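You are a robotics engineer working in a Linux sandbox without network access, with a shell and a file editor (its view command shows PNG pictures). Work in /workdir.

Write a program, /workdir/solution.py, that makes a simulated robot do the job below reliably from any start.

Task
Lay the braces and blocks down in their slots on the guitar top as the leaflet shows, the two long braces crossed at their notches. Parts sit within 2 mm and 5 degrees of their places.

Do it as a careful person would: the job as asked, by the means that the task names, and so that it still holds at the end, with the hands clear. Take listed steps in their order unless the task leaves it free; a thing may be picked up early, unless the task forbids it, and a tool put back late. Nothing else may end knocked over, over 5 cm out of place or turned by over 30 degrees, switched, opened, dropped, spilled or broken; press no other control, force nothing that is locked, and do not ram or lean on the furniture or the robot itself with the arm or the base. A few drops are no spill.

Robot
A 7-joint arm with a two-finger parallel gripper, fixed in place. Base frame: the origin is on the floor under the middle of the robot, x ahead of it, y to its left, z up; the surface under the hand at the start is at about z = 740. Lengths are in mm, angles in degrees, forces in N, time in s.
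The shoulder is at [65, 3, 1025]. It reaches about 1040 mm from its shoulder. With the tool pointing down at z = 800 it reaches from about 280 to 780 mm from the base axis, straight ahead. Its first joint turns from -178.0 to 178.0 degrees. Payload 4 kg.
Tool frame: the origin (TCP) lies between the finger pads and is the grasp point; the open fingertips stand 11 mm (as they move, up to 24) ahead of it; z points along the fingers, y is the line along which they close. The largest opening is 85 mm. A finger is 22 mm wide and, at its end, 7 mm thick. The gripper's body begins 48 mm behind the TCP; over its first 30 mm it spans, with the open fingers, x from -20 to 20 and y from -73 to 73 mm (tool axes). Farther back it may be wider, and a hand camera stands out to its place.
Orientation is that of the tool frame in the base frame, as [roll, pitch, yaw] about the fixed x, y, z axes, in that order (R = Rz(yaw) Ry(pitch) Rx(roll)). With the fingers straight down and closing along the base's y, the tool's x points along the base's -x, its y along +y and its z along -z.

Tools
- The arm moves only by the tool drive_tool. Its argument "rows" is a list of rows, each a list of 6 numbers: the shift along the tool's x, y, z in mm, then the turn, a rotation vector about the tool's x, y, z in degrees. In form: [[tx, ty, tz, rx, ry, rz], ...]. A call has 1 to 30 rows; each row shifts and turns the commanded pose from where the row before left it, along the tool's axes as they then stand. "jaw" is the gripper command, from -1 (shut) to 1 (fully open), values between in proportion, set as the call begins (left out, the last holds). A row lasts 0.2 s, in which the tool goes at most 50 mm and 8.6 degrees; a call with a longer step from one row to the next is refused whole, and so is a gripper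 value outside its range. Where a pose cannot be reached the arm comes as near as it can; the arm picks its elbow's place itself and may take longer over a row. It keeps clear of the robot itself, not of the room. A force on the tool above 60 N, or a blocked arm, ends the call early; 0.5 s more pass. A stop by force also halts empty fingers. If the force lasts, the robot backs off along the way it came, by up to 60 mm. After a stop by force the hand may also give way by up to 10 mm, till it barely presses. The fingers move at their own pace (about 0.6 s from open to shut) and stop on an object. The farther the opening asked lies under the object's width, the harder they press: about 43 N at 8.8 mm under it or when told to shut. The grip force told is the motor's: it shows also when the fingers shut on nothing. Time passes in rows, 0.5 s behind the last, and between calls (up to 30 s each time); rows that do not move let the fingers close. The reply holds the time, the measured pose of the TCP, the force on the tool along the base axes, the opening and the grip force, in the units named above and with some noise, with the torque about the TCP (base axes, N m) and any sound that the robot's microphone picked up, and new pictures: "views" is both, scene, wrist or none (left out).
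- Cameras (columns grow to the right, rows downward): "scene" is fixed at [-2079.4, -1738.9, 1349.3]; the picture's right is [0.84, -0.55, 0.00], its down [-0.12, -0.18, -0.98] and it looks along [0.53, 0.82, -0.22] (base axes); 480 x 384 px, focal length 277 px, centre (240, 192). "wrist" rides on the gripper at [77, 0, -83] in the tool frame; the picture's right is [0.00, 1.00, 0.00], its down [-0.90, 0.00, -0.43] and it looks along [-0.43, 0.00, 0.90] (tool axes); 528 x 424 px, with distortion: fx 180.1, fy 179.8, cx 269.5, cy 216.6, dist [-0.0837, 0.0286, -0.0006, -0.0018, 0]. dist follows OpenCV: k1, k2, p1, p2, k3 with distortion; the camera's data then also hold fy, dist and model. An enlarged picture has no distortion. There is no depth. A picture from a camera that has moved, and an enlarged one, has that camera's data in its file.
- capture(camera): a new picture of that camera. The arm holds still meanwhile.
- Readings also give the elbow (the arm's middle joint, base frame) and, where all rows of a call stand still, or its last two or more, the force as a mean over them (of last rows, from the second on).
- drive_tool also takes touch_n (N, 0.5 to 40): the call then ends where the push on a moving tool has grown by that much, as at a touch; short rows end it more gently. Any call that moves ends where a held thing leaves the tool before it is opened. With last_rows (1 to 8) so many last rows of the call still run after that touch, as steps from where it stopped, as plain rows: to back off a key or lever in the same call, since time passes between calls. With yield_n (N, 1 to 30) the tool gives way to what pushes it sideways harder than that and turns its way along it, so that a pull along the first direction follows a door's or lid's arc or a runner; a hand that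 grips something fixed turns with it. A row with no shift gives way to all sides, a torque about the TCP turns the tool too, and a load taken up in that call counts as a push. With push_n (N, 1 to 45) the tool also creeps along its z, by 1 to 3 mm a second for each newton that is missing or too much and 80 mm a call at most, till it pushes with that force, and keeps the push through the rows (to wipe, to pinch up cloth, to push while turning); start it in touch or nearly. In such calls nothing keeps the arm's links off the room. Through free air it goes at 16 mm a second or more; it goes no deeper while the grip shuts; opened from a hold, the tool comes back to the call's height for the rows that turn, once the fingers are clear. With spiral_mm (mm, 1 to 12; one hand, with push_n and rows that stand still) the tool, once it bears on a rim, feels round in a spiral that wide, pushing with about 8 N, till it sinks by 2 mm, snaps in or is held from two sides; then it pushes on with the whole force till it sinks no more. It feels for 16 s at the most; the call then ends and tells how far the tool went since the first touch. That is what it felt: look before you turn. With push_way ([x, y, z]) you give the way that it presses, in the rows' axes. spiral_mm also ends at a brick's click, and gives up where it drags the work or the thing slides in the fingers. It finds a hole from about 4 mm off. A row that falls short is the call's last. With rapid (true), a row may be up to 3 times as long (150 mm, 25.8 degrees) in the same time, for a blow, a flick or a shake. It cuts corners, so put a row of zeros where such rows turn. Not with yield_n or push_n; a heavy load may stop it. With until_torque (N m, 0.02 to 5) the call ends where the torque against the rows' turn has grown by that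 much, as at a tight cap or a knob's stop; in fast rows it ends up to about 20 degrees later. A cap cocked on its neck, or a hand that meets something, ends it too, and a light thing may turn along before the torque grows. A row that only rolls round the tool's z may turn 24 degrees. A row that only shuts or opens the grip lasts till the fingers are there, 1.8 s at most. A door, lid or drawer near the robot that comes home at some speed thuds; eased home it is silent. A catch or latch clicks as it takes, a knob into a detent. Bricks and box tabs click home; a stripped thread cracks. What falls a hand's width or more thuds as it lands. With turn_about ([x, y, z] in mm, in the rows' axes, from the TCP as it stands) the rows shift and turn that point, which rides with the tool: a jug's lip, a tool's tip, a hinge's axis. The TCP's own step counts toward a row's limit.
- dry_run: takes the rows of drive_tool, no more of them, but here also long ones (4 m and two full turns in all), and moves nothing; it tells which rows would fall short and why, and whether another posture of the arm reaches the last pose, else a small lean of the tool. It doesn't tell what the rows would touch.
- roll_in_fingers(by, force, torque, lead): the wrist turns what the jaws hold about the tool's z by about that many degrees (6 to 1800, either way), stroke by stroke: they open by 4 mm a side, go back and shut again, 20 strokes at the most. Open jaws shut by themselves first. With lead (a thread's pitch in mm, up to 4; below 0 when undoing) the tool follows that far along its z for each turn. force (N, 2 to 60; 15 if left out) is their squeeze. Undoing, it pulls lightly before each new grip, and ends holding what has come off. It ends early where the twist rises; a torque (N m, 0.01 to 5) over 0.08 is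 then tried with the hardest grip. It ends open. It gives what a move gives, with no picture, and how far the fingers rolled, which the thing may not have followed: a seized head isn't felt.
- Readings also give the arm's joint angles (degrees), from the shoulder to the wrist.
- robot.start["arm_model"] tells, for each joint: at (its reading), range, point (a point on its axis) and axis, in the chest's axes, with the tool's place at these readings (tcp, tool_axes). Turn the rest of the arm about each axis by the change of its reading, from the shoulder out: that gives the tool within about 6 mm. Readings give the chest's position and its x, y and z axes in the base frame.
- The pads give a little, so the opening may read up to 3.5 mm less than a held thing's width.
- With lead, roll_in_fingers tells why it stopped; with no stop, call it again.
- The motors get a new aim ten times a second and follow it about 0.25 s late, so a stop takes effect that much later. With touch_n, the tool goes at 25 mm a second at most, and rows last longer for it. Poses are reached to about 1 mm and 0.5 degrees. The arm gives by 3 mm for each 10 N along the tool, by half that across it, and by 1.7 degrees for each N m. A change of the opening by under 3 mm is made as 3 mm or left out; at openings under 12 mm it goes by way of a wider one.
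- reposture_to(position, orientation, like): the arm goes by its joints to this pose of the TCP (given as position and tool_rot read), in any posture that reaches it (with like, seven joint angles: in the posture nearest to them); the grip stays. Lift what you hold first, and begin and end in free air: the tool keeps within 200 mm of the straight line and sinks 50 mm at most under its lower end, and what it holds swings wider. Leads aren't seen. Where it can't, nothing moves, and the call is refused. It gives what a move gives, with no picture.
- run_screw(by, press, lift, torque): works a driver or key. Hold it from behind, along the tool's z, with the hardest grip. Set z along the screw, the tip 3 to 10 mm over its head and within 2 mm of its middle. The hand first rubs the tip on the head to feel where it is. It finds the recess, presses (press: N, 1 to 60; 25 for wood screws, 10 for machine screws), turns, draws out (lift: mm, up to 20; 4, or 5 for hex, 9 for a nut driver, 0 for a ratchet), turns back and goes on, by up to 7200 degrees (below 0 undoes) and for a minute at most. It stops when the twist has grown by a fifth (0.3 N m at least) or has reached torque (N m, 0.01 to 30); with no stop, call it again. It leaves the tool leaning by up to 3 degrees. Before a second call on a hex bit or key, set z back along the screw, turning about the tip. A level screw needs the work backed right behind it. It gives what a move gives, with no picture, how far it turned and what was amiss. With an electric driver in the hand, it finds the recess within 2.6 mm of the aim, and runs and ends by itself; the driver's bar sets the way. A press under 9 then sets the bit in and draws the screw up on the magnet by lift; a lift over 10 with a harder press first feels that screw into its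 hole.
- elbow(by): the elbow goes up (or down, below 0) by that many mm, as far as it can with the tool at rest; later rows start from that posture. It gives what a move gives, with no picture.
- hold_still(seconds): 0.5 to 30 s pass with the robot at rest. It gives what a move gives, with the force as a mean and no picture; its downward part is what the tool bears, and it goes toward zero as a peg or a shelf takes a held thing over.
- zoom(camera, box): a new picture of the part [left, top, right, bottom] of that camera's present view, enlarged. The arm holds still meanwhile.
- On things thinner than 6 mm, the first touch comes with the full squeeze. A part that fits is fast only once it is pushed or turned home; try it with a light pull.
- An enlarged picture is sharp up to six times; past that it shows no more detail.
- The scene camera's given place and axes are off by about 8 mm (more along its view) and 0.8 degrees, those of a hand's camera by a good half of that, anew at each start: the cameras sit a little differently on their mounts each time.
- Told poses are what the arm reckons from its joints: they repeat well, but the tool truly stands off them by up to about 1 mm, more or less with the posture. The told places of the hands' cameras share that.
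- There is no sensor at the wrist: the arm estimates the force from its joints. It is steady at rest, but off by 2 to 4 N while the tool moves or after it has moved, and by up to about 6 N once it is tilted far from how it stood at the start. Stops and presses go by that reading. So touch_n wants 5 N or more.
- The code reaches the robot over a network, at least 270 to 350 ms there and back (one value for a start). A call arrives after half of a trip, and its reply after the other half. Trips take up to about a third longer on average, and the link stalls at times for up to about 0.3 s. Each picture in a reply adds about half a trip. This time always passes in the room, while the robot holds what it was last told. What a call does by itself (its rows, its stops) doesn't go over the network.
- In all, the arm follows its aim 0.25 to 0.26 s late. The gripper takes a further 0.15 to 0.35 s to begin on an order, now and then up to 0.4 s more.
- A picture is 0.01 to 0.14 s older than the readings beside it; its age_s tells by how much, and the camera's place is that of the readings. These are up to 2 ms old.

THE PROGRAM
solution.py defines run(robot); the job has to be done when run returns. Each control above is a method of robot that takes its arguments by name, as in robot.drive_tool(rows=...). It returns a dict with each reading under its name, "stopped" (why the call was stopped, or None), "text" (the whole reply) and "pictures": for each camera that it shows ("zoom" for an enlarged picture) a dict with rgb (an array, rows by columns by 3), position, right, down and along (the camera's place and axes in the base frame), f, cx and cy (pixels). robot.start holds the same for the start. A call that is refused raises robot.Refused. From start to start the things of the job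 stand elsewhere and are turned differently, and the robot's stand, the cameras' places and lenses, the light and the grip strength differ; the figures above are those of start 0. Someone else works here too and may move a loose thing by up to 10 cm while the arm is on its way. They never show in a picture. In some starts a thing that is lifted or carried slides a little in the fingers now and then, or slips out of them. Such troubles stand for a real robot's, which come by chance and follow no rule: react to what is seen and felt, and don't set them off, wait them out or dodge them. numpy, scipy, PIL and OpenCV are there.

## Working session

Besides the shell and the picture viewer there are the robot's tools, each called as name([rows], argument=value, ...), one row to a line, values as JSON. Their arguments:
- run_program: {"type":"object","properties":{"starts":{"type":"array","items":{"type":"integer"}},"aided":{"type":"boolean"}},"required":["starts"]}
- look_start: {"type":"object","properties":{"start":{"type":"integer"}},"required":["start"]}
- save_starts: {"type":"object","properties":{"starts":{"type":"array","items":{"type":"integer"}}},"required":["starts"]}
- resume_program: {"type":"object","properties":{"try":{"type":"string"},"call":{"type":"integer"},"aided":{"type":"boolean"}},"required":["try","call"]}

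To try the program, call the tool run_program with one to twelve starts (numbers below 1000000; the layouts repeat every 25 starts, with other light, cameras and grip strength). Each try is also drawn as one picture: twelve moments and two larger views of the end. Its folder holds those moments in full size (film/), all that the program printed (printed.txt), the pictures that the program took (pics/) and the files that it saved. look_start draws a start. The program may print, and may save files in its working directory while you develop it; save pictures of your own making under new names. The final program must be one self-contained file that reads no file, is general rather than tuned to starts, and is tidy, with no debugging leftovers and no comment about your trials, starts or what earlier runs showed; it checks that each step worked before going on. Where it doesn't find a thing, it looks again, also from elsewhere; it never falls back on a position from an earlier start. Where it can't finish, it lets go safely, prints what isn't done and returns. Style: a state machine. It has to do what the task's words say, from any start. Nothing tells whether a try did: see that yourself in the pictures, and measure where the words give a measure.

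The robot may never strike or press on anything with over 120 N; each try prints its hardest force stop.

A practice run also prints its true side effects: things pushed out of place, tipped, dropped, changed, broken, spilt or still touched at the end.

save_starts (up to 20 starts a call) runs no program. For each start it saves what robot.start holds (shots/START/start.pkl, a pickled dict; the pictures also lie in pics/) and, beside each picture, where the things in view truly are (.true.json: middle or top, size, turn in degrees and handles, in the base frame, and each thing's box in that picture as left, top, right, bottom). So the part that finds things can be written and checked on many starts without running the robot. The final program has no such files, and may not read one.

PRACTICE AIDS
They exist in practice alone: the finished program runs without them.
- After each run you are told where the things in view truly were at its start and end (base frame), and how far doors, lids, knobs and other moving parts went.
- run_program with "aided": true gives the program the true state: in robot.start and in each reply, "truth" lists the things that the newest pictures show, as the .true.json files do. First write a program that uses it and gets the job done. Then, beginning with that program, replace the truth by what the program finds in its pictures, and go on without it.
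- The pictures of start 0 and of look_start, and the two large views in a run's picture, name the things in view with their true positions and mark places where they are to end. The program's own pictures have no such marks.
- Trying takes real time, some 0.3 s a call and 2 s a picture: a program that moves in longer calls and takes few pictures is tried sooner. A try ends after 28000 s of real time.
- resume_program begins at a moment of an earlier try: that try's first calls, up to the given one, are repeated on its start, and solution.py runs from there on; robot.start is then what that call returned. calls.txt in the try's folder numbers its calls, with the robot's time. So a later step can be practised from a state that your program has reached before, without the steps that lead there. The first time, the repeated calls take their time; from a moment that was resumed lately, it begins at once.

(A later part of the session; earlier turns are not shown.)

```bash
cd /workdir/dev && cat mk.sh && sh mk.sh && wc -l p*.py ../solution.py && ls ../runs | tail -5
```

```text
cd /workdir/dev; cat p1_geo.py p2_vis.py p2b_fit.py p3_arm.py p4_scene.py $(ls p5_plan.py p6_job.py 2>/dev/null) > lib.py
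cat lib.py devlog.py > ../solution.py
   232 p1_geo.py
   251 p2_vis.py
    46 p2b_fit.py
   144 p3_arm.py
   417 p4_scene.py
   358 p5_plan.py
   759 p6_job.py
  2238 ../solution.py
  4445 total
056_start47
056_start48
057_start45
058_start46
059_start46
```

```bash
cd /workdir/dev && cat p6_job.py
```

```text
# ------------------------------------------------------------------ the job
# Stations over the board: x, y, the camera's side, lean and distance.
OVER_BOARD = [(-20, 0, 0, 22, 300), (0, 0, 100, 15, 260), (0, 90, 50, 0, 190),
              (0, -90, -50, 0, 190), (0, 0, -100, 15, 260)]
# Stations over the bench: x, y and lean.
OVER_BENCH = [(-70, -200, 3), (-70, -440, 3), (90, -440, 25), (90, -200, 25),
              (90, 200, 25), (90, 410, 25), (-70, 410, 3), (-70, 200, 3)]
# Ways to slide a part that does not drop into its slot: along, across, and its ends round.
SLIDES = [[], [(3, 0, 0), (-3, 0, 0)], [(3, 1.3, 0), (-3, 1.3, 0), (-3, -1.3, 0), (3, -1.3, 0)],
          [(0, 0, 3.5), (0, 0, -3.5), (0, 0, 0), (0, 3, 0), (0, -3, 0)],
          [(4.5, 2.2, 1.2), (-4.5, 2.2, -1.2), (-4.5, 0, 1.2), (4.5, 0, -1.2), (4.5, -2.2, 1.2), (-4.5, -2.2, -1.2)]]
# Where to try the upper brace on the lower one's notch: along and across.
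NOTCH_TRIES = [(0, 0), (1, 0), (-1, 0), (0, 1), (0, -1), (1.4, 1), (-1.4, -1), (1.4, -1), (-1.4, 1), (2.2, 0), (-2.2, 0)]
PRELOAD = 2.2


class GiveUp(Exception):
    """The job cannot be finished."""


def squared(held, shape, opening):
    """The pose in the tool frame once the pads have squared the part up, and its axis between them."""
    axis = int(np.argmax(np.abs(held[1, :3]) - np.abs(shape.size - opening - 0.3) / 6))
    normal, middle = held[:3, axis] * np.copysign(1, held[1, axis]), apply(held, (0, 0, shape.height / 2))
    pivot = middle - np.outer(held[:3, 0], held[:3, 0]) @ middle * (axis != 0)
    turn = np.cross(normal, (0, 1, 0))
    turn *= np.degrees(np.arccos(np.clip(normal[1], -1, 1))) / (np.linalg.norm(turn) + 1e-12)
    return pose(pivot * (1, 0, 1)) @ twist(np.r_[0, 0, 0, turn]) @ pose(-pivot) @ held, axis


class Job:
    """A state machine: each state is a method that returns the next state."""

    def __init__(self, robot):
        self.robot, self.arm = robot, Arm(robot)
        self.scene = self.planner = None
        self.slot = self.part = self.grasp = self.held = self.seat = self.stroke = None
        self.sightings, self.searches, self.tries = 0, 0, collections.Counter()
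        self.bench_views, self.snags = [], []
        self.review_due, self.nudged, self.crossed, self.unchecked = False, False, False, []

    def run(self):
        state = self.find_template
        while state is not None:
            try:
                log('state', state.__name__)
                state = state()
            except (Blocked, self.robot.Refused) as trouble:
                log('TROUBLE', trouble)
                state = self.recover
            except GiveUp as reason:
                self.give_up(reason)
                state = None

    def count(self, what, limit):
        self.tries[what] += 1
        if self.tries[what] > limit:
            raise GiveUp(what)
        return self.tries[what]

    # -------------------------------------------------------------- helpers
    def travel(self, goal, opening=None):
        points = None if self.held is None else apply(self.held, self.part.shape.points[::3])
        goals = self.planner.route(goal, None if self.held is None else self.part, points, opening)
        if goals is None:
            raise Blocked("no free way")
        self.arm.move(*goals, **({} if opening is None else {"jaw": jaw_for(opening)}))
        log('   at', np.round(self.arm.reply["joint angles"]).astype(int).tolist())

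    def retreat(self, side=None):
        """Draw the hand up and in, clear of everything, and unwind the arm towards the template."""
        arm = self.arm
        arm.command, bearing = arm.tool, arm.bearing(arm.tool, 0)
        lifts = [raised(arm.tool, by) for by in (8, 30, 60) if arm.tool[2, 3] < arm.shoulder[2]] or [arm.tool]
        way = arm.shoulder + apply(pose(yaw=bearing), (370, 0, 60)) - lifts[-1][:3, 3]
        steps = int(np.linalg.norm(way) / 35) + 1
        arm.drive(lifts + [shifted(lifts[-1], way * (i + 1) / steps) for i in range(steps)])
        if side is None:
            side = bearing if self.scene is None else arm.bearing(self.scene.board, 0)
        rest = hand(arm.shoulder + apply(pose(yaw=side), (400, 0, 45)), side, 15)
        try:
            arm.unwind(rest)
        except self.robot.Refused:
            arm.move(rest)

    def within_reach(self, T):
        """T, shifted to or from the shoulder as far as the arm needs."""
        outward = np.r_[(T[:3, 3] - self.arm.shoulder)[:2], 0]
        outward /= np.linalg.norm(outward)
        options = (shifted(T, outward * by) for by in sorted(range(-300, 301, 10), key=abs))
        return next((option for option in options if self.arm.reaches(option, 4)), T)

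    def look_at(self, *solids, margin=12.0):
        """An enlarged picture of these solids."""
        points = np.vstack(solids)
        return self.arm.look(np.vstack([points + step for step in corners((-margin, -margin, 0), (margin, margin, 1))]))

    def visit_sides(self, part, back=0.0):
        """Go to each side of the part in turn, for a slanting look from that far `back`."""
        frame, board = stance(part)[0], self.scene.board
        frame = pose(frame[:3, 3], heading(board) + wrap(heading(frame) - heading(board), 180))
        first = 1 if apply(inv(frame), board[:3, 3])[1] < 0 else -1
        for side in (first, -first):
            stations = (self.within_reach(aimed(apply(frame, (-back, aside * side, 0)), yaw, 15, 190 + back / 2))
                        for aside in (85, 50, 15, -40, -120) for yaw in (heading(frame), heading(board)))
            station = next((T for T in stations if self.planner.route(T, opening=85) is not None), None)
            if station is not None:
                self.travel(station, 85)
            yield side

    def next_slot(self):
        return next((slot for slot in range(len(SLOTS)) if slot not in self.scene.laid), None)

    def look_from(self, eyes, yaw, *solids, margin):
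        """A list of one picture, set right by the slots' rims, from the first of these places that is free; or none."""
        turned = hand((0, 0, 0), yaw, 8)
        for eye in eyes:
            station = self.within_reach(shifted(turned, eye - apply(turned, CAMERA_PLACE)))
            if self.planner.route(station, opening=12) is not None:
                self.travel(station, 12)
                view = self.look_at(*solids, margin=margin)
                view.displace(inv(self.drift(view)))
                return [view]
        return []

    def look_round(self, dark, place, guesses, least=0.7):
        """Look at a place from four sides, for a missing part that may lie there in any pose."""
        scene, views, slot = self.scene, [], self.next_slot()
        size = 25 + max(SHAPES[kind].length for kind in scene.missing() if SHAPES[kind].dark == dark) / 2
        for ahead, left in ((1, 1), (-1, 1), (-1, -1), (1, -1)):
            eyes = [place + scene.board[:3, :3] @ (x * ahead, y * left, 160 + size / 4)
                    for x in (80, 50, 20) for y in (90, 45, 0)]
            views += self.look_from(eyes, heading(scene.board), [place], margin=max(size, 60))
        kind, seat = SLOTS[slot][0], self.seat_of(slot)
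        if np.linalg.norm(seat[:3, 3] - place) < size:
            tipped = [seat @ pose((0, 0, 3), roll=roll) for roll in (50, -50)]
            guesses = guesses + [(LOWER if kind == UPPER else kind, T) for T in [seat] + tipped]
        log('   round', place.round(), dump=dict(views=views, scene=scene, dark=dark, place=place, guesses=guesses))
        if views:
            scene.find_stray(views, dark, place, guesses, least)

    def seat_of(self, slot):
        return slot_pose(self.scene.board, slot)

    def drift(self, view):
        """How the board is displaced in this view, which is what the arm is off by here."""
        board, marks = register(view, self.scene.board, self.scene.covered(view),
                                (1.5, 1.5, FIXED, FIXED, FIXED, 0.15), (2.5, 1.5, 1))
        log('   reg', untwist(inv(self.scene.board) @ board).round(2), len(marks[0]), round(marks[3], 2))
        return board @ inv(self.scene.board) if len(marks[0]) > 15 else np.eye(4)

    def sight(self, tool, opening):
        """Look at the loose part from over this pose.  Gives its displacement, None if it is gone."""
        scene, part = self.scene, self.part
        self.travel(raised(tool, ABOVE), opening)
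        view = self.look_at(part.solid(), margin=20)
        if scene.on_board(part.solid()):
            bare, mask = scene.evidence_by_hue(view, part.shape.dark, part)[3], view.paint_part(part.kind, part.pose)
            T, truth = part.pose, float((mask & bare).sum() < 0.35 * mask.sum())
        else:
            T, _, truth = scene.judge([scene.evidence(view, part)], part.kind, part.pose)
        log('   look', untwist(inv(part.pose) @ T).round(2)[[0, 1, 5]], round(truth, 2), dump=dict(views=[view], scene=scene, kind=part.kind, pose=part.pose))
        if truth < 0.6 or np.linalg.norm(T[:3, 3] - part.pose[:3, 3]) > 6:
            scene.loose.remove(part)
            return None
        change, part.pose = T @ inv(part.pose), T
        return change

    def measure_held(self, view, reaches):
        """Find the part's place in the fingers."""
        part, scene = self.part, self.scene
        hidden = scene.covered(view, part, margin=1) | scene.wooden(view)
        part.pose, share = fit_part([(view, hidden)], part.kind, self.arm.tool @ self.held,
                                    (3, 0.7, FIXED, FIXED, FIXED, 0.5), reaches)
        log('   inhand', untwist(inv(self.arm.tool @ self.held) @ part.pose).round(2)[[0, 1, 5]], round(share, 2), self.arm.opening, dump=dict(views=[view], held=self.held, kind=part.kind, scene=scene))
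        self.held = inv(self.arm.tool) @ part.pose

    def hop(self, T, clear):
        """Lift the held part to `clear` over the pose T, and take it across to there."""
        arm, goal = self.arm, raised(T, clear) @ inv(self.held)
        self.steer(arm.path([raised(arm.tool, max(0.0, goal[2, 3] - arm.tool[2, 3])), goal], 20))

    def steer(self, poses):
        if self.arm.drive(poses) or self.has_dropped():
            raise Blocked(self.arm.reply["stopped"])

    def touch_down(self, T, clear, doubt=np.inf):
        """Take the held part to `clear` over the pose T and feel it down.  Gives its height over T."""
        self.hop(T, clear)
        self.arm.trust(0.7)
        return self.press(T @ inv(self.held), doubt)

    def sink(self, T, ledge):
        """Aim the held part a little under a ledge that high over T, and slide it about till it gets past."""
        arm, low, length = self.arm, raised(T, ledge - PRELOAD), self.part.shape.length
        goal, rate = low @ inv(self.held), np.degrees(2 / max(length, 100))
        for legs in SLIDES:
            if self.part.kind == UPPER:
                legs = [(np.clip(across, -1.3, 1.3), along, turn) for along, across, turn in legs]
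            goals = [low @ pose((along, across, 0), rate * turn) @ inv(self.held) for along, across, turn in legs]
            self.steer(arm.path(goals + [goal], 1.0 if legs else 2.0, turn=rate) + [goal])
            log('   sink', round(ledge, 1), len(legs), untwist(inv(T @ inv(self.held)) @ arm.tool).round(2), arm.reply["force"])
            if arm.tool[2, 3] < goal[2, 3] + PRELOAD - 1:
                return True
        return False

    def press(self, goal, doubt=np.inf):
        """Feel down to a touch, and again more firmly if it is higher than `doubt`.  Gives the height over the goal."""
        arm = self.arm
        for force in (9, 22):
            touched = arm.feel(raised(goal, min(-22, self.scene.level + 10 - goal[2, 3])), force, 2)
            log('   touch', untwist(inv(goal) @ arm.tool).round(2), arm.reply["force"])
            if not touched or self.has_dropped():
                raise Blocked("nothing was felt")
            if arm.tool[2, 3] - goal[2, 3] < doubt:
                break
        return arm.tool[2, 3] - goal[2, 3]

    def pressing_pose(self, yaw):
        """The shut hand's pose on the middle of the part, once that is home."""
        top = self.scene.level + SLOT_FLOOR + self.part.shape.height
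        return hand((*self.seat[:2, 3], top + tip_length(0)), yaw)

    def has_dropped(self):
        return self.held is not None and self.arm.opening < max(self.grasp.width - 3.5, 1.0)

    def let_go(self, opening, lift=ABOVE):
        arm = self.arm
        arm.set_jaws(min(opening, 85), 3)
        self.held = None
        arm.move(raised(arm.tool, 8), raised(arm.tool, lift))

    def seen_in_slot(self, slot, views):
        """Whether the views show the laid part in its slot, both ends down; its pose is brought up to date."""
        scene, part = self.scene, self.scene.laid[slot]
        seat = max(seatings(part.kind, self.seat_of(slot)), key=lambda T: T[:3, 0] @ part.pose[:3, 0])
        sights = [(view, scene.covered(view, part, margin=1) | scene.wooden(view, slot)) for view in views]
        T, share = fit_part(sights, part.kind, seat, (2, 2, 2, 4, 300 / part.shape.length, 2), (3.5, 2.5, 1.5, 1),
                            SLOT_DEPTH + 0.2)
        wrong = allowed = 0
        for view, hidden in sights:
            mask = cv2.erode(view.paint_part(part.kind, T).astype(np.uint8), np.ones((3, 3), np.uint8)) > 0
            telling = mask & ~hidden & (part.shape.dark | ~scene.wooden(view))
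            wrong += (telling & ((view.blueness > 0.02) | (part.shape.dark & (view.hue < scene.hue)))).sum()
            allowed += 0.4 * telling.sum() + 0.03 * mask.sum()
        along, across, up, _, pitch, turn = untwist(inv(seat) @ T)
        higher_end = up + abs(np.radians(pitch)) * part.shape.length / 2
        log('   check', np.round([along, across, turn], 2), round(share, 2), 'wrong', wrong, int(allowed), 'slot', slot, 'end', round(higher_end, 1), len(views))
        good = (share > 0.65 and wrong <= allowed and higher_end < 2.1 + part.shape.length / 150
                and (np.abs([along, across, turn]) < (2.5, 1.7, 4)).all())
        part.pose = seat @ pose((along, across, 0), turn) if good else seat
        return good

    def board_views(self, stations):
        """Pictures of the template, each set right by the slots' rims."""
        views = []
        for station in stations:
            self.travel(self.within_reach(station), 85)
            views.append(self.arm.look(box=[100, 70, 430, 335]))
            views[-1].displace(inv(self.drift(views[-1])))
        log('   seen', dump=dict(views=views, scene=self.scene, slot=self.slot))
        return views

    # -------------------------------------------------------------- states: getting to know the bench
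    def find_template(self):
        arm = self.arm
        attempt = self.count("the template was not found", 8)
        patch = blue_patch(arm.view(self.robot.start["pictures"]["wrist"]))
        x, y = (1, 0) if patch is None else patch.mean(0) - arm.shoulder[:2]
        side = np.degrees(np.arctan2(y, x)) + (0, 0, 45, -45, 90, -90, 20, -20)[attempt - 1]
< truncated lines 273-468 >
...rasp._replace(width=width), held, 0
        if grasp.purpose != LAY:
            return self.set_down
        self.held = held @ pose(yaw=90 * (axis == 0))
        self.measure_held(self.look_at(part.solid()), (2, 1.5, 1))
        return self.carry

    # -------------------------------------------------------------- states: laying it
    def carry(self):
        """Bring the part beside its slot, and see both in one picture."""
        arm, part = self.arm, self.part
        laying = self.planner.laying(part, self.held, self.seat_of(self.slot), self.grasp.width)
        self.sightings += 1
        if laying is None or self.sightings > 3:
            return self.set_down
        seat = laying[1]
        self.travel(self.planner.hover(part, self.held, seat))
        part.pose = arm.tool @ self.held
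        view = self.look_at(part.solid(), apply(seat, part.shape.corners))
        self.measure_held(view, (5, 3, 1.5, 1))
        self.seat = self.drift(view) @ seat
        return {PLATE: self.lower, UPPER: self.cross}.get(part.kind, self.rest_on_rim)

    def rest_on_rim(self):
        """Rest the part on the mat by its slot, which levels it and tells how low it hangs."""
        arm, part = self.arm, self.part
        rest = self.planner.on_rim(part, self.held, self.seat, self.grasp.width)
        arm.move(raised(rest, HOVER - 6) @ inv(self.held))
        height = self.touch_down(rest, 7, 1.2)
        self.held = inv(arm.tool) @ raised(arm.tool @ self.held, -height)
        return self.lower if abs(height) < 1.2 else self.lift_off

    def cross(self):
        """Lower the upper brace into the notch, turned a little for more play.

        It is lifted between tries, since sliding it along would roll the lower brace over."""
        arm, height = self.arm, self.part.shape.height
        turn, clear = pose((NOTCH_AT, 0, 0), -3) @ pose((-NOTCH_AT, 0, 0)), height + 3
        self.crossed = True
        arm.move(raised(self.seat @ turn, HOVER - 6) @ inv(self.held))
        for along, across in NOTCH_TRIES:
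            T = self.seat @ pose((along, across, 0)) @ turn
            self.hop(T, clear)
            goal = raised(T, SLOT_DEPTH + 1) @ inv(self.held)
            for over in (6, 0):
                arm.trust(0.7)
                touched = arm.feel(raised(goal, over), 7, 2)
                if touched:
                    break
            log('   peck', along, across, untwist(inv(T @ inv(self.held)) @ arm.tool).round(2), arm.reply["force"], touched)
            if arm.tool[2, 3] < goal[2, 3] + 1:
                self.seat = self.seat @ pose((0.6 * along, 0.6 * across, 0))
                return self.lower
            clear = arm.tool[2, 3] - goal[2, 3] + SLOT_DEPTH + 5.5
        return self.lift_off

    def lower(self):
        """Work the part into its slot: past the rim, then with both ends, as far as the fingers let it."""
        fingertips = apply(inv(self.held), hand_points(round(self.grasp.width)))[:, 2].min()
        lowest = max(0.0, SLOT_DEPTH - fingertips)
        if lowest > 1.2:
            self.touch_down(self.seat, SLOT_DEPTH + 1.5)
            return self.release
        for _ in range(3 if self.part.kind == UPPER else 1):
            self.hop(self.seat, SLOT_DEPTH + 1.5)
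            self.arm.trust(0.7)
            if self.sink(self.seat, SLOT_DEPTH) and (self.sink(self.seat, lowest + SLOT_DEPTH / 2) or lowest > 0.6):
                return self.release
        return self.lift_off

    def lift_off(self):
        """Lift the part straight off the template, to measure it again or to take it anew."""
        self.arm.move(raised(self.arm.tool, HOVER))
        return self.set_down if self.part.kind == UPPER else self.carry

    def release(self):
        self.part.pose = self.arm.tool @ self.held
        self.let_go(self.grasp.width + RELEASE, 15 + self.part.shape.height / 2)
        return self.press_home

    def press_home(self):
        """Press on the part with the shut fingers, whose height tells whether it is home."""
        arm, part = self.arm, self.part
        goal = self.pressing_pose(hand_angles(arm.tool)[0])
        arm.move(raised(goal, 10))
        arm.set_jaws(0, 3)
        height = self.press(goal, 0.9)
        if part.kind == PLATE and height > 0.9 and not self.nudged:
            return self.nudge
        self.nudged, across = False, 1.0 if part.shape.width > part.shape.height else 0.6
        for sweep in () if part.kind == PLATE else (4.0, 7.0):
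            if 0.9 < height < SLOT_DEPTH + 1.5:
                legs = [(0, 0), (1, 0), (-1, 0), (0, 0), (0, across), (0, -across), (0, 0)]
                arm.drive(arm.path([goal @ pose((sweep * x, sweep * y, 5 - height)) for x, y in legs]
                                   + [raised(goal, height + 3)], 3))
                height = self.press(goal)
        arm.move(raised(arm.tool, 8), raised(goal, ABOVE), jaw=jaw_for(part.shape.width + RELEASE))
        if not -1.8 < height <= 0.9:
            part.doubt = "stance"
            return self.choose
        self.scene.loose.remove(part)
        self.scene.laid[self.slot], self.tries["found in", self.slot] = part, 0
        self.unchecked.append(self.slot)
        self.review_due |= self.next_slot() is None
        return self.check

    def nudge(self):
        """Push towards the slot from each side, just over the mat: that gets the thin plate off the rim."""
        arm, shape = self.arm, self.part.shape
        self.count("the plate does not drop into its slot", 8)
        middle = raised(self.pressing_pose(hand_angles(arm.tool)[0]), SLOT_DEPTH - shape.height)
        for turn in (90, 270, 0, 180):
            edge = shape.width / 2 + FINGER_THICK if turn % 180 else shape.length / 2 + FINGER_HALF
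            start, end = (shifted(middle, (self.seat @ pose(yaw=turn))[:3, 0] * (edge + by)) for by in (13, -1.3))
            arm.move(raised(arm.tool, max(0.0, middle[2, 3] + 18 - arm.tool[2, 3])), raised(start, 18), jaw=-1)
            height = self.press(start) + 1.0
            arm.drive(arm.path([raised(start, height), raised(end, height)], 3) + [raised(end, height)])
            log('   nudge', untwist(inv(end) @ arm.tool).round(2), arm.reply["force"])
        arm.move(raised(arm.tool, 12))
        self.nudged = True
        return self.press_home

    def check(self):
        """See from both sides that a part has stayed in its slot.  After three doubts, the touch alone counts."""
        scene, slot = self.scene, self.unchecked.pop()
        part, yaw, views = scene.laid[slot], hand_angles(self.arm.tool)[0], []
        for side in (1, -1):
            eyes = [apply(part.pose, (0, side * aside, 165 + part.shape.length / 4)) for aside in (85, 60, 30)]
            views += self.look_from(eyes, yaw, part.solid(), margin=25)
        log('   seen', dump=dict(views=views, scene=self.scene, slot=slot))
        if not self.seen_in_slot(slot, views) and self.tries["doubts", slot] < 3:
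            self.tries["doubts", slot] += 1
            scene.unlay(slot)
        return self.choose

    def review(self):
        """Look over the whole template with the hand clear of it."""
        views = self.board_views(board_stations(self.scene.board)[::-1])
        self.unchecked = [slot for slot in self.scene.laid if not self.seen_in_slot(slot, views)]
        self.review_due = False
        return self.choose

    def finish(self):
        self.arm.move(raised(self.arm.tool, 30))
        print("All braces and blocks lie in their slots.")

    # -------------------------------------------------------------- states: getting a part within reach
    def clear_template(self):
        """Press home a stray part that has come to lie in the slot; take any other off the template."""
        part, kind, seat = self.part, SLOTS[self.slot][0], self.seat_of(self.slot)
        self.review_due, self.grasp = True, self.planner.grasp(part, MOVE)[1]
        log('   clear', part.kind, untwist(inv(self.scene.board) @ part.pose).round(), self.grasp and np.round(self.grasp[1:-1]))
        misses = np.abs([untwist(inv(T) @ part.pose) for T in seatings(part.kind, seat) + [seat @ pose(yaw=180)]])
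        near, half_in = ((misses < times * np.array((3.5, 3.5, 4, 20, 8, 6))).all(1).any() for times in (1, 3.5))
        if (part.shape.size == SHAPES[kind].size).all() and (near or half_in and kind == PLATE):
            self.tries["found in", self.slot] += 1
            if self.tries["found in", self.slot] <= (4 if self.grasp is None else 1):
                self.seat, part.kind, part.pose, part.doubt = seat, kind, seat, None
                yaw = heading(self.scene.board) + wrap(heading(seat) - heading(self.scene.board), 180)
                self.travel(raised(self.pressing_pose(yaw), HOVER), part.shape.width + RELEASE)
                return self.press_home if near else self.nudge
        return self.make_room if self.grasp is None else self.approach

    def set_down(self):
        """Put the part down in the open, to take it anew."""
        arm, part = self.arm, self.part
        unsure = self.grasp.purpose == TURN or self.scene.on_board(part.solid()) or not part.level
        place = self.planner.free_place(part, self.held, self.grasp, [place for place, _ in self.snags])
        if place is None:
            raise GiveUp(f"there is no room to set the {part.kind} down")
        self.travel(raised(place, 25))
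        height = self.press(place, 5.5)
        if height > 5.5 and all(abs(height - other) > 1.5 for _, other in self.snags[-1:]):
            self.count("the bench is not clear", 8)
            self.snags.append((place[:3, 3], height))
            return self.set_down
        part.pose = arm.tool @ self.held
        part.pose = laid_flat(part, self.scene.level)
        if unsure or height > 5.5 or part.pose[2, 2] < 0.5:
            part.doubt = "stance"
        arm.move(raised(arm.tool, 1.2))
        self.let_go(arm.opening + RELEASE + 2)
        if self.grasp.purpose == TURN:
            self.retreat()
        return self.choose

    def stand_up(self):
        """Turn a fallen part over in the hand or by a push, or first make or find room for that."""
        part = self.part
        if self.scene.lies_flat(part):
            self.grasp = self.planner.grasp(part, TURN)[1]
            if self.grasp is not None:
                return self.approach
            self.stroke = self.planner.tipping(part)
            if self.stroke is not None:
                return self.push
            places = self.planner.rolling_places(part) if needs_rolling(part) else []
            if places and places[0][1]:
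                zone, (self.part, *_) = places[0]
                self.planner.kept_free.append(zone)
        self.grasp = self.planner.grasp(self.part, MOVE)[1]
        return self.make_room if self.grasp is None else self.approach

    def make_room(self):
        """Drag a part that cannot be gripped into the open, or else get a neighbour out of the way."""
        part = self.part
        frame, axes = stance(part)
        self.planner.kept_free.append(frame @ np.diag([*part.shape.size[axes[:2]] / 2 + 60, 1000, 1]))

        def gap(other):
            return np.linalg.norm(apply(other.pose, other.shape.points[::4])[:, None]
                                  - apply(part.pose, part.shape.points[::4]), axis=2).min()

        for self.part in sorted((other for other in self.scene.loose if gap(other) < 40), key=gap):
            self.grasp = None if self.part is part else self.planner.grasp(self.part, MOVE)[1]
            if self.grasp is not None:
                return self.approach
            self.stroke = self.planner.drag(self.part)
            if self.stroke is not None and self.tries["drags", self.slot, self.part.kind] < 4:
                self.tries["drags", self.slot, self.part.kind] += 1
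                return self.push
        self.part, self.grasp = part, self.planner.grasp(part, MOVE, daring=True)[1]
        if self.grasp is None:
            raise GiveUp(f"the {part.kind} cannot be reached")
        return self.approach

    def push(self):
        """Make the planned stroke with the shut fingers, its height taken from a touch at its start."""
        arm = self.arm
        self.count(f"the {SLOTS[self.slot][0]} would not go into slot {self.slot + 1}", 24)
        change = self.sight(self.stroke.start, 60)
        if change is None:
            return self.choose
        start, end = change @ self.stroke.start, change @ self.stroke.end
        arm.move(raised(start, 45), jaw=-1)
        arm.set_jaws(0, 3)
        arm.move(raised(start, 25))
        height = self.press(start, 2.5)
        if height < 2.5:
            end = raised(end, height)
            arm.move(raised(start, end[2, 3] - start[2, 3]))
            if not arm.feel(end, 30, 3):
                log('   pushed', untwist(inv(end) @ arm.tool).round(2), arm.reply["force"])
                arm.drive([shifted(end, step) for step in self.stroke.arc], touch_n=30)
            log('   arc', arm.reply["force"], arm.reply["stopped"])
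            self.part.pose = change @ self.stroke.result
        self.planner.failed.clear()
        arm.move(raised(arm.tool, 8), raised(arm.tool, ABOVE))
        return self.examine

    # -------------------------------------------------------------- states: trouble
    def recover(self):
        """Get clear after a move that went wrong, and see whether the part is still held."""
        arm = self.arm
        log('   opening', arm.opening, arm.tool[:3, 3].round())
        if self.has_dropped():
            self.scene.loose.remove(self.part)
            self.held = None
        else:
            self.count("the arm was blocked again and again", 12)
        if self.scene is None:
            return self.find_template
        self.retreat()
        return self.choose if self.held is None else self.set_down

    def give_up(self, reason):
        """Put down what is held, draw the hand clear and tell what is left to do."""
        arm = self.arm
        for step in (self.set_down, self.lower_and_open):
            with contextlib.suppress(Blocked, GiveUp, self.robot.Refused):
                if self.held is not None:
                    step()
        with contextlib.suppress(Blocked, self.robot.Refused):
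            self.retreat()
        laid = {} if self.scene is None else self.scene.laid
        print(f"Not finished: {reason}. Not laid:",
              ", ".join(kind for slot, (kind, *_) in enumerate(SLOTS) if slot not in laid))

    def lower_and_open(self):
        arm = self.arm
        arm.move(raised(arm.tool, 10))
        arm.feel(raised(arm.tool, self.scene.level - arm.tool[2, 3]), 9, 3)
        self.let_go(arm.opening + 20)


def board_stations(board):
    return [aimed(apply(board, (x, y, MAT_TOP)), heading(board) + yaw, lean, distance)
            for x, y, yaw, lean, distance in OVER_BOARD]


def run(robot):
    Job(robot).run()
```

```bash
cd /workdir/dev && sed -n 268,472p p6_job.py
```

```text
        arm = self.arm
        attempt = self.count("the template was not found", 8)
        patch = blue_patch(arm.view(self.robot.start["pictures"]["wrist"]))
        x, y = (1, 0) if patch is None else patch.mean(0) - arm.shoulder[:2]
        side = np.degrees(np.arctan2(y, x)) + (0, 0, 45, -45, 90, -90, 20, -20)[attempt - 1]
        self.retreat(side)
        view = arm.look(box=[0, 0, *PICTURE_SIZE])
        patch = blue_patch(view)
        if patch is None:
            return self.find_template
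        guess = pose((*cv2.minAreaRect(patch)[0], BENCH_Z), side)
        self.seat = place_template(view, guess, 60, np.arange(-180, 180, 4.0))
        return self.calibrate

    def calibrate(self):
        arm, board, views, boards = self.arm, self.seat, [], []
        for station in board_stations(board):
            arm.move(station, jaw=1)
            views.append(arm.look(box=[100, 70, 430, 335]))
            boards.append(place_template(views[-1], board, 24, np.arange(-4, 4.1, 1.0)))
        found = calibrate(views, boards, BENCH_Z)
        if found is None:
            return self.find_template
        over_mat = hand(apply(found[0], (60, 45, MAT_TOP + tip_length(0))), heading(board))
        arm.move(raised(over_mat, 60), raised(over_mat, 15), jaw=-1)
        touched = arm.feel(raised(over_mat, -10), 9) and arm.feel(raised(over_mat, -10), 9)
        level = arm.tool[2, 3] - tip_length(0) - MAT_TOP
        arm.move(raised(over_mat, 120))
        found = calibrate(views, boards, level) if touched and abs(level - BENCH_Z) < 5 else None
        if found is None:
            return self.find_template
        log('level', level, found[1].round(2))
        self.scene, arm.mount_error = Scene(found[0]), found[1]
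        self.planner = Planner(arm, self.scene)
        return self.survey

    def survey(self):
        arm, scene, views = self.arm, self.scene, []
        again = self.count("parts were not found where they had been seen", 40) - 1
        sway = np.array([np.sin(2.4 * again), np.sin(1.3 * again)]) * (30, 25)
        for x, y, lean in OVER_BENCH:
            target = apply(scene.board, (x + sway[0], y + sway[1], 0))
            station = self.within_reach(aimed(target, heading(scene.board), lean, 330))
            if scene.bounds is None or views:
                arm.move(station, jaw=1)
            else:
                self.travel(station)
                arm.set_jaws(85, 3)
            views.append(arm.look(box=[45, 0, 485, 353]))
        if scene.leaflet is None:
            scene.map_bench(views)
        scene.drop_moved(views)
        scene.find_parts(views, fallen=again > 0)
        self.bench_views = views
        log('found', len(scene.loose), [p.kind[:6] + f' {p.pose[2, 2]:.2f}' for p in scene.loose if p.doubt == 'stance'], dump=dict(views=views, scene=scene))
        return self.choose

    def search(self):
        """Look for missing parts on the template, and in odd poses on the bench."""
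        scene, slot = self.scene, self.next_slot()
        views = self.bench_views + self.board_views(board_stations(scene.board))
        in_its_slot = SHAPES[SLOTS[slot][0]].dark, self.seat_of(slot)[:3, 3]
        traces = scene.traces(views, 3)[:3] + [in_its_slot] + scene.traces(views, 1)[:2]
        log('   traces', [(d, p.round()) for d, p in traces])
        for dark, place in traces:
            if any(SHAPES[kind].dark == dark for kind in scene.missing()):
                self.look_round(dark, place, [], 0.7 if self.searches < 4 else 0.5)
        return self.choose

    # -------------------------------------------------------------- states: taking a part
    def choose(self):
        """Settle whatever is in doubt or astray, before the next slot has its turn."""
        scene = self.scene
        self.count("the work does not get on", 400)
        self.part = next((p for p in scene.loose if p.doubt == "stance"), None)
        if self.part is not None:
            return self.examine
        self.searches = self.searches + 1 if scene.missing() else 0
        if 0 < self.searches <= 6:
            return self.survey if self.searches % 2 else self.search
        self.slot = self.next_slot()
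        self.part = next((p for p in scene.loose if scene.on_board(p.solid())), None)
        if self.part is not None:
            return self.clear_template
        if self.unchecked:
            return self.check
        if self.review_due:
            return self.review
        return self.finish if self.slot is None else self.select

    def select(self):
        """Pick the part for the slot, and what to do with it first.  A failed crossing puts the lower brace in doubt."""
        scene, kind = self.scene, SLOTS[self.slot][0]
        if kind == UPPER and self.crossed:
            self.crossed = False
            scene.unlay(self.slot - 1)
            return self.choose
        standing = [p for p in scene.loose if p.level and p.pose[2, 2] > 0.5]
        parts = [p for p in standing if p.kind == kind and p.doubt is None]
        for purpose in (LAY, MOVE) if parts else ():
            options = [(*self.planner.grasp(p, purpose, self.seat_of(self.slot)), p) for p in parts]
            cost, self.grasp, self.part = min(options, key=lambda option: option[0])
            if self.grasp is not None and len(self.planner.failed) != 2:
                log('SLOT', self.slot, kind, 'cost', round(cost, 1), [round(float(v)) for v in self.grasp[1:-1]], purpose[:4], np.round(hand_angles(inv(self.part.pose) @ self.grasp.tool)))
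                return self.approach
        if parts:
            return self.make_room
        for part in scene.loose:
            if part.kind == kind or (kind, part.kind) == (UPPER, LOWER):
                self.part = part
                if part.doubt == "notch" or part not in standing:
                    return self.read_notch if part in standing else self.stand_up
        self.count(f"the {kind} was not found", 2)
        scene.loose.clear()
        self.searches = 0
        return self.choose

    def examine(self):
        """Look closely, from two sides, at a part that has been disturbed."""
        scene, part = self.scene, self.part
        if scene.on_board(part.solid()):
            scene.loose.remove(part)
            self.look_round(part.shape.dark, part.middle, [(part.kind, part.pose)])
            return self.choose
        views = [self.look_at(part.solid(), margin=35) for _ in self.visit_sides(part, 10 + 0.3 * part.shape.length)]
        scene.loose.remove(part)
        scene.drop_moved(views)
        known = len(scene.loose)
        scene.find_parts(views, fallen=True, close=True)
        if part.doubt == "stance" and part.kind in scene.missing():
            T, _, truth = scene.judge([scene.evidence(view) for view in views], part.kind, part.pose)
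            if truth > 0.7:
                scene.add(part.kind, T, None)
        log('examined', [(p.kind, p.pose[2, :3].round(2), (p.middle - part.middle).round()) for p in scene.loose[known:]], dump=dict(views=views, scene=scene))
        return self.choose

    def read_notch(self):
        """Tell the long braces and their ends apart, by a slanting look at the middle."""
        part, scene = self.part, self.scene
        for _ in self.visit_sides(part):
            view = self.look_at(apply(part.pose, corners((-45, -5, 0), (45, 5, 16))))
            _, unknown, _, bare = scene.evidence(view, part)
            T, _ = fit_part([(view, unknown)], LOWER, part.pose, (FIXED, 4, FIXED, FIXED, FIXED, 2), (4, 2))
            options = [(kind, T @ pose(yaw=turn)) for kind in (LOWER, UPPER) for turn in (0, 180)]
            masks = [view.paint_part(*option) for option in options]
            notches = [np.any(masks, 0) & ~mask for mask in masks]
            open_share = [(notch & bare).sum() / max(notch.sum(), 1) for notch in notches]
            log('   notch', np.round(open_share, 2), dump=dict(views=[view], scene=scene, pose=T))
            second, best = np.argsort(open_share)[-2:]
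            if open_share[best] > open_share[second] + 0.25:
                (part.kind, part.pose), part.doubt = options[best], None
                return self.choose
        self.count("the long braces cannot be told apart", 6)
        scene.loose.remove(part)
        return self.choose

    def approach(self):
        """Look at the part from over it, and come down round it."""
        arm = self.arm
        self.count(f"the {SLOTS[self.slot][0]} would not go into slot {self.slot + 1}", 24)
        self.planner.failed.append(self.grasp.tool)
        change = self.sight(self.grasp.tool, self.grasp.opening)
        if change is None:
            self.planner.failed.pop()
            return self.choose
        deeper = self.grasp.purpose == LAY and self.part.kind != PLATE and self.tries["empty grips", self.slot] > 1
        tool = raised(change @ self.grasp.tool, -1.0 * deeper)
        arm.move(raised(tool, ABOVE - 12))
        if arm.descend(tool, (7, 4, 0)):
            arm.feel(tool, 7, 3)
        log('   down', untwist(inv(tool) @ arm.tool).round(2), arm.reply["stopped"])
        if arm.tool[2, 3] < tool[2, 3] + 1.5:
            off_its_rest = self.part.kind == PLATE and not self.scene.rested(PLATE, self.part.pose)
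            return self.feel_ground if off_its_rest or self.scene.on_board(self.part.middle) else self.grip
        points = apply(inv(arm.tool) @ self.part.pose, self.part.shape.points)
        deep_enough = points[np.abs(points[:, 0]) < FINGER_HALF, 2].min(initial=99) < tip_length(self.grasp.width) - 4
        arm.move(raised(arm.tool, 0.8 if deep_enough else ABOVE))
        self.part.doubt = None if deep_enough else "stance"
        return self.grip if deep_enough else self.choose

    def feel_ground(self):
        """Feel what a thin or stray part lies on, so that the fingertips close just over that."""
        arm, grasp = self.arm, self.grasp
        if arm.feel(raised(arm.tool, -3), 7, 1):
            growth = tip_length(grasp.width) - tip_length(grasp.opening)
            arm.move(raised(arm.tool, growth + (0.6 if grasp.purpose == LAY else 0.0)))
        return self.grip

    def grip(self):
        arm, part, grasp = self.arm, self.part, self.grasp
        arm.set_jaws(0, 3)
        log('   grip', arm.opening, arm.reply["gripper_force"], arm.reply["force"])
        held, axis = squared(inv(arm.tool) @ part.pose, part.shape, arm.opening)
        width = part.shape.size[axis] if grasp.purpose == MOVE else grasp.width
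        if not max(width - 3.5, 1.0) < arm.opening < min(width + (6 if grasp.purpose == MOVE else 2), grasp.opening - 2):
            self.tries["empty grips", self.slot] += 1
            self.let_go(grasp.opening)
            part.doubt = "stance"
            return self.choose
        self.planner.failed.clear()
        self.grasp, self.held, self.sightings = grasp._replace(width=width), held, 0
        if grasp.purpose != LAY:
            return self.set_down
        self.held = held @ pose(yaw=90 * (axis == 0))
        self.measure_held(self.look_at(part.solid()), (2, 1.5, 1))
```

```bash
cd /workdir/dev && cat devlog.py; cat p1_geo.py
```

```text
# ---- dev
import pickle as _pk, time as _tm
_N=[0]; _JOB=[]; CAP=[2000]; PREP=[]
def _pic(v):
    M=v.tool@MOUNT
    return dict(rgb=v.rgb.astype(np.uint8),f=v.focal[0],cx=v.centre[0]+.5,cy=v.centre[1]+.5,position=M[:3,3],right=M[:3,0],down=M[:3,1],along=M[:3,2],opening=v.opening,err=untwist(inv(M)@v.camera))
def _scene(S):
    return dict(board=S.board,bounds=S.bounds,leaflet=S.leaflet,rest=S.rest,hue=S.hue,loose=[(p.kind,p.pose,p.doubt) for p in S.loose],laid={k:(p.kind,p.pose) for k,p in S.laid.items()})
def _tr(J,d):
    if 'held' not in d or not d['truth']: return ''
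    m=J.part.middle; t=min(d['truth'],key=lambda t:np.linalg.norm(m-t['centre']))
    return f" truth {((t['centre']-m)@J.arm.tool[:3,:3]).round(1)} {wrap(t['yaw']-heading(J.part.pose),180):.0f} tilt {t.get('tilt')}"
def log(*a,dump=None):
    J=_JOB[0]; tag=''
    if a[0]=='state' and J.arm.reply['time_s']>CAP[0]: raise GiveUp('time cap')
    if dump:
        _N[0]+=1; d=dict(dump); d['views']=[_pic(v) for v in d['views']]; d['scene']=_scene(d['scene']); d['truth']=J.arm.last_truth
        tag=f' #{_N[0]}'+_tr(J,d); _pk.dump(d,open(f'd{_N[0]:03d}.pkl','wb'))
    with np.printoptions(suppress=True,linewidth=200), open('log.txt','a') as f: print(f"{J.arm.reply['time_s']:6.1f}",*a,tag,file=f)
def run(robot):
    if 'wrist' not in robot.start.get('pictures',{}): robot.start['pictures']=robot.capture(camera='wrist')['pictures']
    J=Job(robot); _JOB.append(J); J.arm.last_truth=None; z=robot.zoom
    class R:
        def __getattr__(s,k): return getattr(robot,k)
        def zoom(s,**k):
            r=z(**k); J.arm.last_truth=r.get('truth'); return r
    J.arm.robot=R()
    for f in PREP: f(J)
    J.run()
"""Lay the braces and blocks into the template on the guitar top, in the leaflet's order.

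The hand camera is calibrated on the template.  Each part is then found on the bench, gripped,
measured in the fingers, lined up over its slot, felt home, let go and looked at again.
Lengths are in mm, angles in degrees, poses are 4 x 4 matrices in the base frame.
"""
import collections
import contextlib
import copy
import functools
import itertools

import cv2
import numpy as np
from scipy import ndimage
from scipy.spatial import ConvexHull
from scipy.spatial.transform import Rotation

# ------------------------------------------------------------------ the kit
# Board frame: origin on the bench under the mat's middle, x away from the robot, y to the neck.
BENCH_Z = 740.0
BOARD_HALF, BOARD_SHIFT, BOARD_TOP = (162.0, 224.5), 3.0, 12.0
MAT_TOP, SLOT_DEPTH, SLOT_PLAY = 18.7, 3.7, 0.8
SLOT_FLOOR = MAT_TOP - SLOT_DEPTH
MAT_OUTLINE = [(-202.5, 0), (-200, 36), (-190, 75), (-170, 107), (-150, 123), (-120, 136),
               (-90, 140), (-60, 138), (-30, 130), (0, 117), (30, 104), (55, 100), (80, 102),
               (110, 106), (135, 108), (160, 102), (180, 87), (195, 66), (203, 42), (206, 0)]
SOUND_HOLE = (0.0, 82.0, 41.0)
SCREWS = list(itertools.product((-146.0, 146.0), (-205.5, 211.5)))
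NOTCH_AT, NOTCH_WIDTH = 15.0, 10.8
REST_HEIGHT = 10.0
LEAFLET_HALF, LEAFLET_RIDGE, LEAFLET_HEIGHT = (96.5, 210.0), 48.0, 265.0

# kind: length, width, height, length and end height of the scallops, colour
KINDS = {
    "flat strip": (130, 16, 8, 0, 0, "light"),
    "square cleat": (17, 17, 7, 0, 0, "dark"),
    "bridge plate": (74, 22, 4, 0, 0, "dark"),
    "short brace": (46, 7, 11, 13.8, 4.7, "light"),
    "thick brace": (190, 12, 17, 45, 4.7, "light"),
    "tone bar": (125, 8, 13, 37.5, 4.7, "light"),
    "long lower brace": (290, 9, 16, 45, 4.7, "light"),
    "long upper brace": (290, 9, 16, 45, 4.7, "light"),
    "tail block": (62, 15, 40, 0, 0, "dark"),
    "neck block": (55, 28, 40, 0, 0, "dark"),
}
LOWER, UPPER, PLATE = "long lower brace", "long upper brace", "bridge plate"

# The slots in the leaflet's order: kind, x, y, heading (for a long brace, towards its notch).
SLOTS = [
    ("flat strip", 0.0, 162.0, 0), ("square cleat", -62.1, -162.8, 45), (PLATE, 0.0, -61.6, 0),
    ("short brace", -52.0, 103.3, 90), ("short brace", 52.0, 103.3, 90),
    ("short brace", -71.0, -20.6, -42), ("short brace", 71.0, -20.6, 42),
    ("short brace", -103.1, -58.6, -42), ("short brace", 103.1, -58.6, 42),
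    ("thick brace", 0.0, 138.1, 0), ("tone bar", 18.0, -108.7, -24), ("tone bar", -4.0, -142.7, -24),
    (LOWER, 10.1, -7.9, 132), (UPPER, -10.1, -7.9, 48),
    ("tail block", 0.0, -188.7, 0), ("neck block", 0.0, 189.7, 0),
]

# ------------------------------------------------------------------ the robot
UPPER_ARM, FOREARM, HAND_LENGTH = 421.0, 314.4, 309.5
CAMERA_PLACE, CAMERA_TILT = (76.7, 0.0, -83.5), 25.5
FINGER_HALF, FINGER_THICK = 11.0, 7.5
PICTURE_SIZE = (528, 424)
RELEASE = 6.0


# ------------------------------------------------------------------ poses
def pose(place=(0, 0, 0), yaw=0.0, pitch=0.0, roll=0.0):
    angles = np.radians([yaw, pitch, roll])
    (cy, cp, cr), (sy, sp, sr) = np.cos(angles), np.sin(angles)
    return np.array([[cy * cp, cy * sp * sr - sy * cr, cy * sp * cr + sy * sr, place[0]],
                     [sy * cp, sy * sp * sr + cy * cr, sy * sp * cr - cy * sr, place[1]],
                     [-sp, cp * sr, cp * cr, place[2]], [0, 0, 0, 1]])


def twist(six):
    """The pose for a shift and a rotation vector."""
    out = np.eye(4)
    out[:3, :3] = cv2.Rodrigues(np.radians(np.asarray(six[3:6], float)))[0]
    out[:3, 3] = six[:3]
    return out


def untwist(T):
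    return np.r_[T[:3, 3], Rotation.from_matrix(T[:3, :3]).as_rotvec(degrees=True)]


def inv(T):
    return np.linalg.inv(T)


def apply(T, points):
    return np.asarray(points, float) @ T[:3, :3].T + T[:3, 3]


def heading(T):
    return float(np.degrees(np.arctan2(T[1, 0], T[0, 0])))


def wrap(angle, period=360.0):
    return (angle + period / 2) % period - period / 2


def shifted(T, by):
    out = T.copy()
    out[:3, 3] += by
    return out


def raised(T, by):
    return shifted(T, (0, 0, by))


def moved(T, six):
    """T shifted along, and turned about its own origin in, the base axes."""
    out = shifted(T, six[:3])
    out[:3, :3] = twist(six)[:3, :3] @ T[:3, :3]
    return out


FLIP = np.diag([1.0, -1.0, -1.0, 1.0])
MOUNT = pose(CAMERA_PLACE, pitch=-CAMERA_TILT) @ pose(yaw=90)


def hand(place, yaw, lean=0.0, roll=0.0):
    """Fingers down, the camera on the side `yaw`; they lean towards that side by `lean`."""
    return pose(place, yaw, -lean, roll) @ FLIP


def hand_angles(T):
    yaw, pitch, roll = Rotation.from_matrix((T @ FLIP)[:3, :3]).as_euler("ZYX", degrees=True)
    return yaw, -pitch, roll


def aimed(target, yaw, lean, distance):
    """The hand's pose that has `target` on the camera's axis at that distance."""
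    T = hand((0, 0, 0), yaw, lean)
    return shifted(T, np.asarray(target, float) - apply(T @ MOUNT, (0, 0, distance)))


def tip_length(opening):
    return float(np.interp(opening, [0, 13, 26, 43, 65, 85], [24.3, 24.4, 24.0, 22.3, 18.1, 11.2]))


def solve(residuals, x0, sigma, prior=None, scale=1.0, rounds=4):
    """Robust Gauss-Newton; x is drawn towards `prior` with the spreads `sigma`."""
    x, sigma = np.array(x0, float), np.asarray(sigma, float)
    prior = np.zeros_like(x) if prior is None else prior
    for _ in range(rounds):
        r = residuals(x)
        J = np.stack([(residuals(x + d) - r) / 0.01 for d in 0.01 * np.eye(len(x))], 1)
        w = 1 / (1 + (r / scale) ** 2) / scale ** 2
        x -= np.linalg.solve(J.T @ (J * w[:, None]) + np.diag(sigma ** -2.0),
                             J.T @ (w * r) + (x - prior) / sigma ** 2)
    return x


# ------------------------------------------------------------------ solids
def corners(low, high):
    return np.array(list(itertools.product(*zip(low, high))), float)


class Shape:
    """A profile in x and z, drawn out along y.  The origin is the middle of its foot."""

    def __init__(self, kind):
        self.length, self.width, self.height, scallop, end, colour = KINDS[kind]
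        self.dark, self.scalloped = colour == "dark", scallop > 0
        half, top = self.length / 2, self.height
        rise = [(half - scallop * t, end + (top - end) * t ** 1.5) for t in np.linspace(0, 1, 5)]
        rise = rise if scallop else [(half, top)]
        left, right = NOTCH_AT - NOTCH_WIDTH / 2, NOTCH_AT + NOTCH_WIDTH / 2
        under = [(left, 0), (left, top / 2), (right, top / 2), (right, 0)] if kind == UPPER else []
        over = [(right, top), (right, top / 2), (left, top / 2), (left, top)] if kind == LOWER else []
        self.profile = np.array([(-half, 0)] + under + [(half, 0)] + rise + over
                                + [(-x, z) for x, z in rise[::-1]], float)
        self.rise = np.array(rise[::-1]).T
        self.size = np.array([self.length, self.width, self.height], float)
        self.corners = corners((-half, -self.width / 2, 0), (half, self.width / 2, top))
        sides = [np.insert(self.profile, 1, s * self.width / 2, axis=1) for s in (-1, 1)]
        count = len(self.profile)
        self.faces = sides + [np.array([sides[0][i - 1], sides[0][i], sides[1][i], sides[1][i - 1]])
                              for i in range(count)]
        self.vertices = np.vstack(sides)
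        self._sample_edges(sides)

    def top(self, x):
        return float(np.interp(abs(x), *self.rise))

    def _sample_edges(self, sides):
        """Points on the convex edges, each with its direction and its two faces' normals."""
        steps = np.roll(sides[0], -1, 0) - sides[0]
        normals = np.cross((0, -1, 0), steps) * -1
        normals /= np.linalg.norm(normals, axis=1)[:, None]
        edges = []
        for i, normal in enumerate(normals):
            for side, sign in zip(sides, (-1, 1)):
                edges.append((side[i], side[i] + steps[i], normal, (0, sign, 0)))
            if normals[i - 1] @ steps[i] < -0.2 * np.linalg.norm(steps[i]):
                edges.append((sides[0][i], sides[1][i], normals[i - 1], normal))
        rows = []
        for a, b, first, second in edges:
            length = np.linalg.norm(b - a)
            count = int(np.ceil(length / (1.0 if length < 30 else 2.5)))
            rows += [np.r_[a + (b - a) * t / length, (b - a) / length, first, second]
                     for t in (np.arange(count) + 0.5) * length / count if 0.7 < t < length - 0.7]
        self.points, self.tangents, self.first, self.second = np.split(np.array(rows), 4, axis=1)


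SHAPES = {kind: Shape(kind) for kind in KINDS}
REST_BARS = [corners((x - 5, -17, 0), (x + 5, 17, REST_HEIGHT)) for x in (-22.5, 22.5)]
REST_BARS.append(corners((-22, -10, 0), (22, 10, 4)))
LEAFLET = np.vstack([corners((-LEAFLET_HALF[0], -LEAFLET_HALF[1], 0), (*LEAFLET_HALF, 4)),
                     corners((LEAFLET_RIDGE, -LEAFLET_HALF[1], 0), (LEAFLET_RIDGE + 10, LEAFLET_HALF[1], LEAFLET_HEIGHT))])


def finger_solids(opening, margin=0.0):
    """The gripper as convex point sets in the tool frame."""
    tip, gap, m = tip_length(opening), opening / 2, margin
    solids = [corners((-20 - m, -45 - m, -85), (20 + m, 45 + m, -48 + m))]
    for s in (-1, 1):
        solids.append(corners((-FINGER_HALF - m, s * (gap - m), tip - 40),
                              (FINGER_HALF + m, s * (gap + FINGER_THICK + m), tip + m)))
        solids.append(corners((-FINGER_HALF - m, s * (gap + 3), tip - 20), (FINGER_HALF + m, s * (gap + 14.3), tip - 5.5)))
        solids.append(np.vstack([
            corners((-14 - m, s * (gap + 3 - m), tip - 24), (14 + m, s * (gap + 14.3 + m), tip - 16 + m)),
            corners((-20 - m, s * (gap + 1 - m), tip - 50), (20 + m, s * (gap + 30 + m), tip - 38)),
            corners((-20 - m, s * 5, -85), (20 + m, s * (max(gap + 32, 58) + m), -70))]))
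    return solids
```

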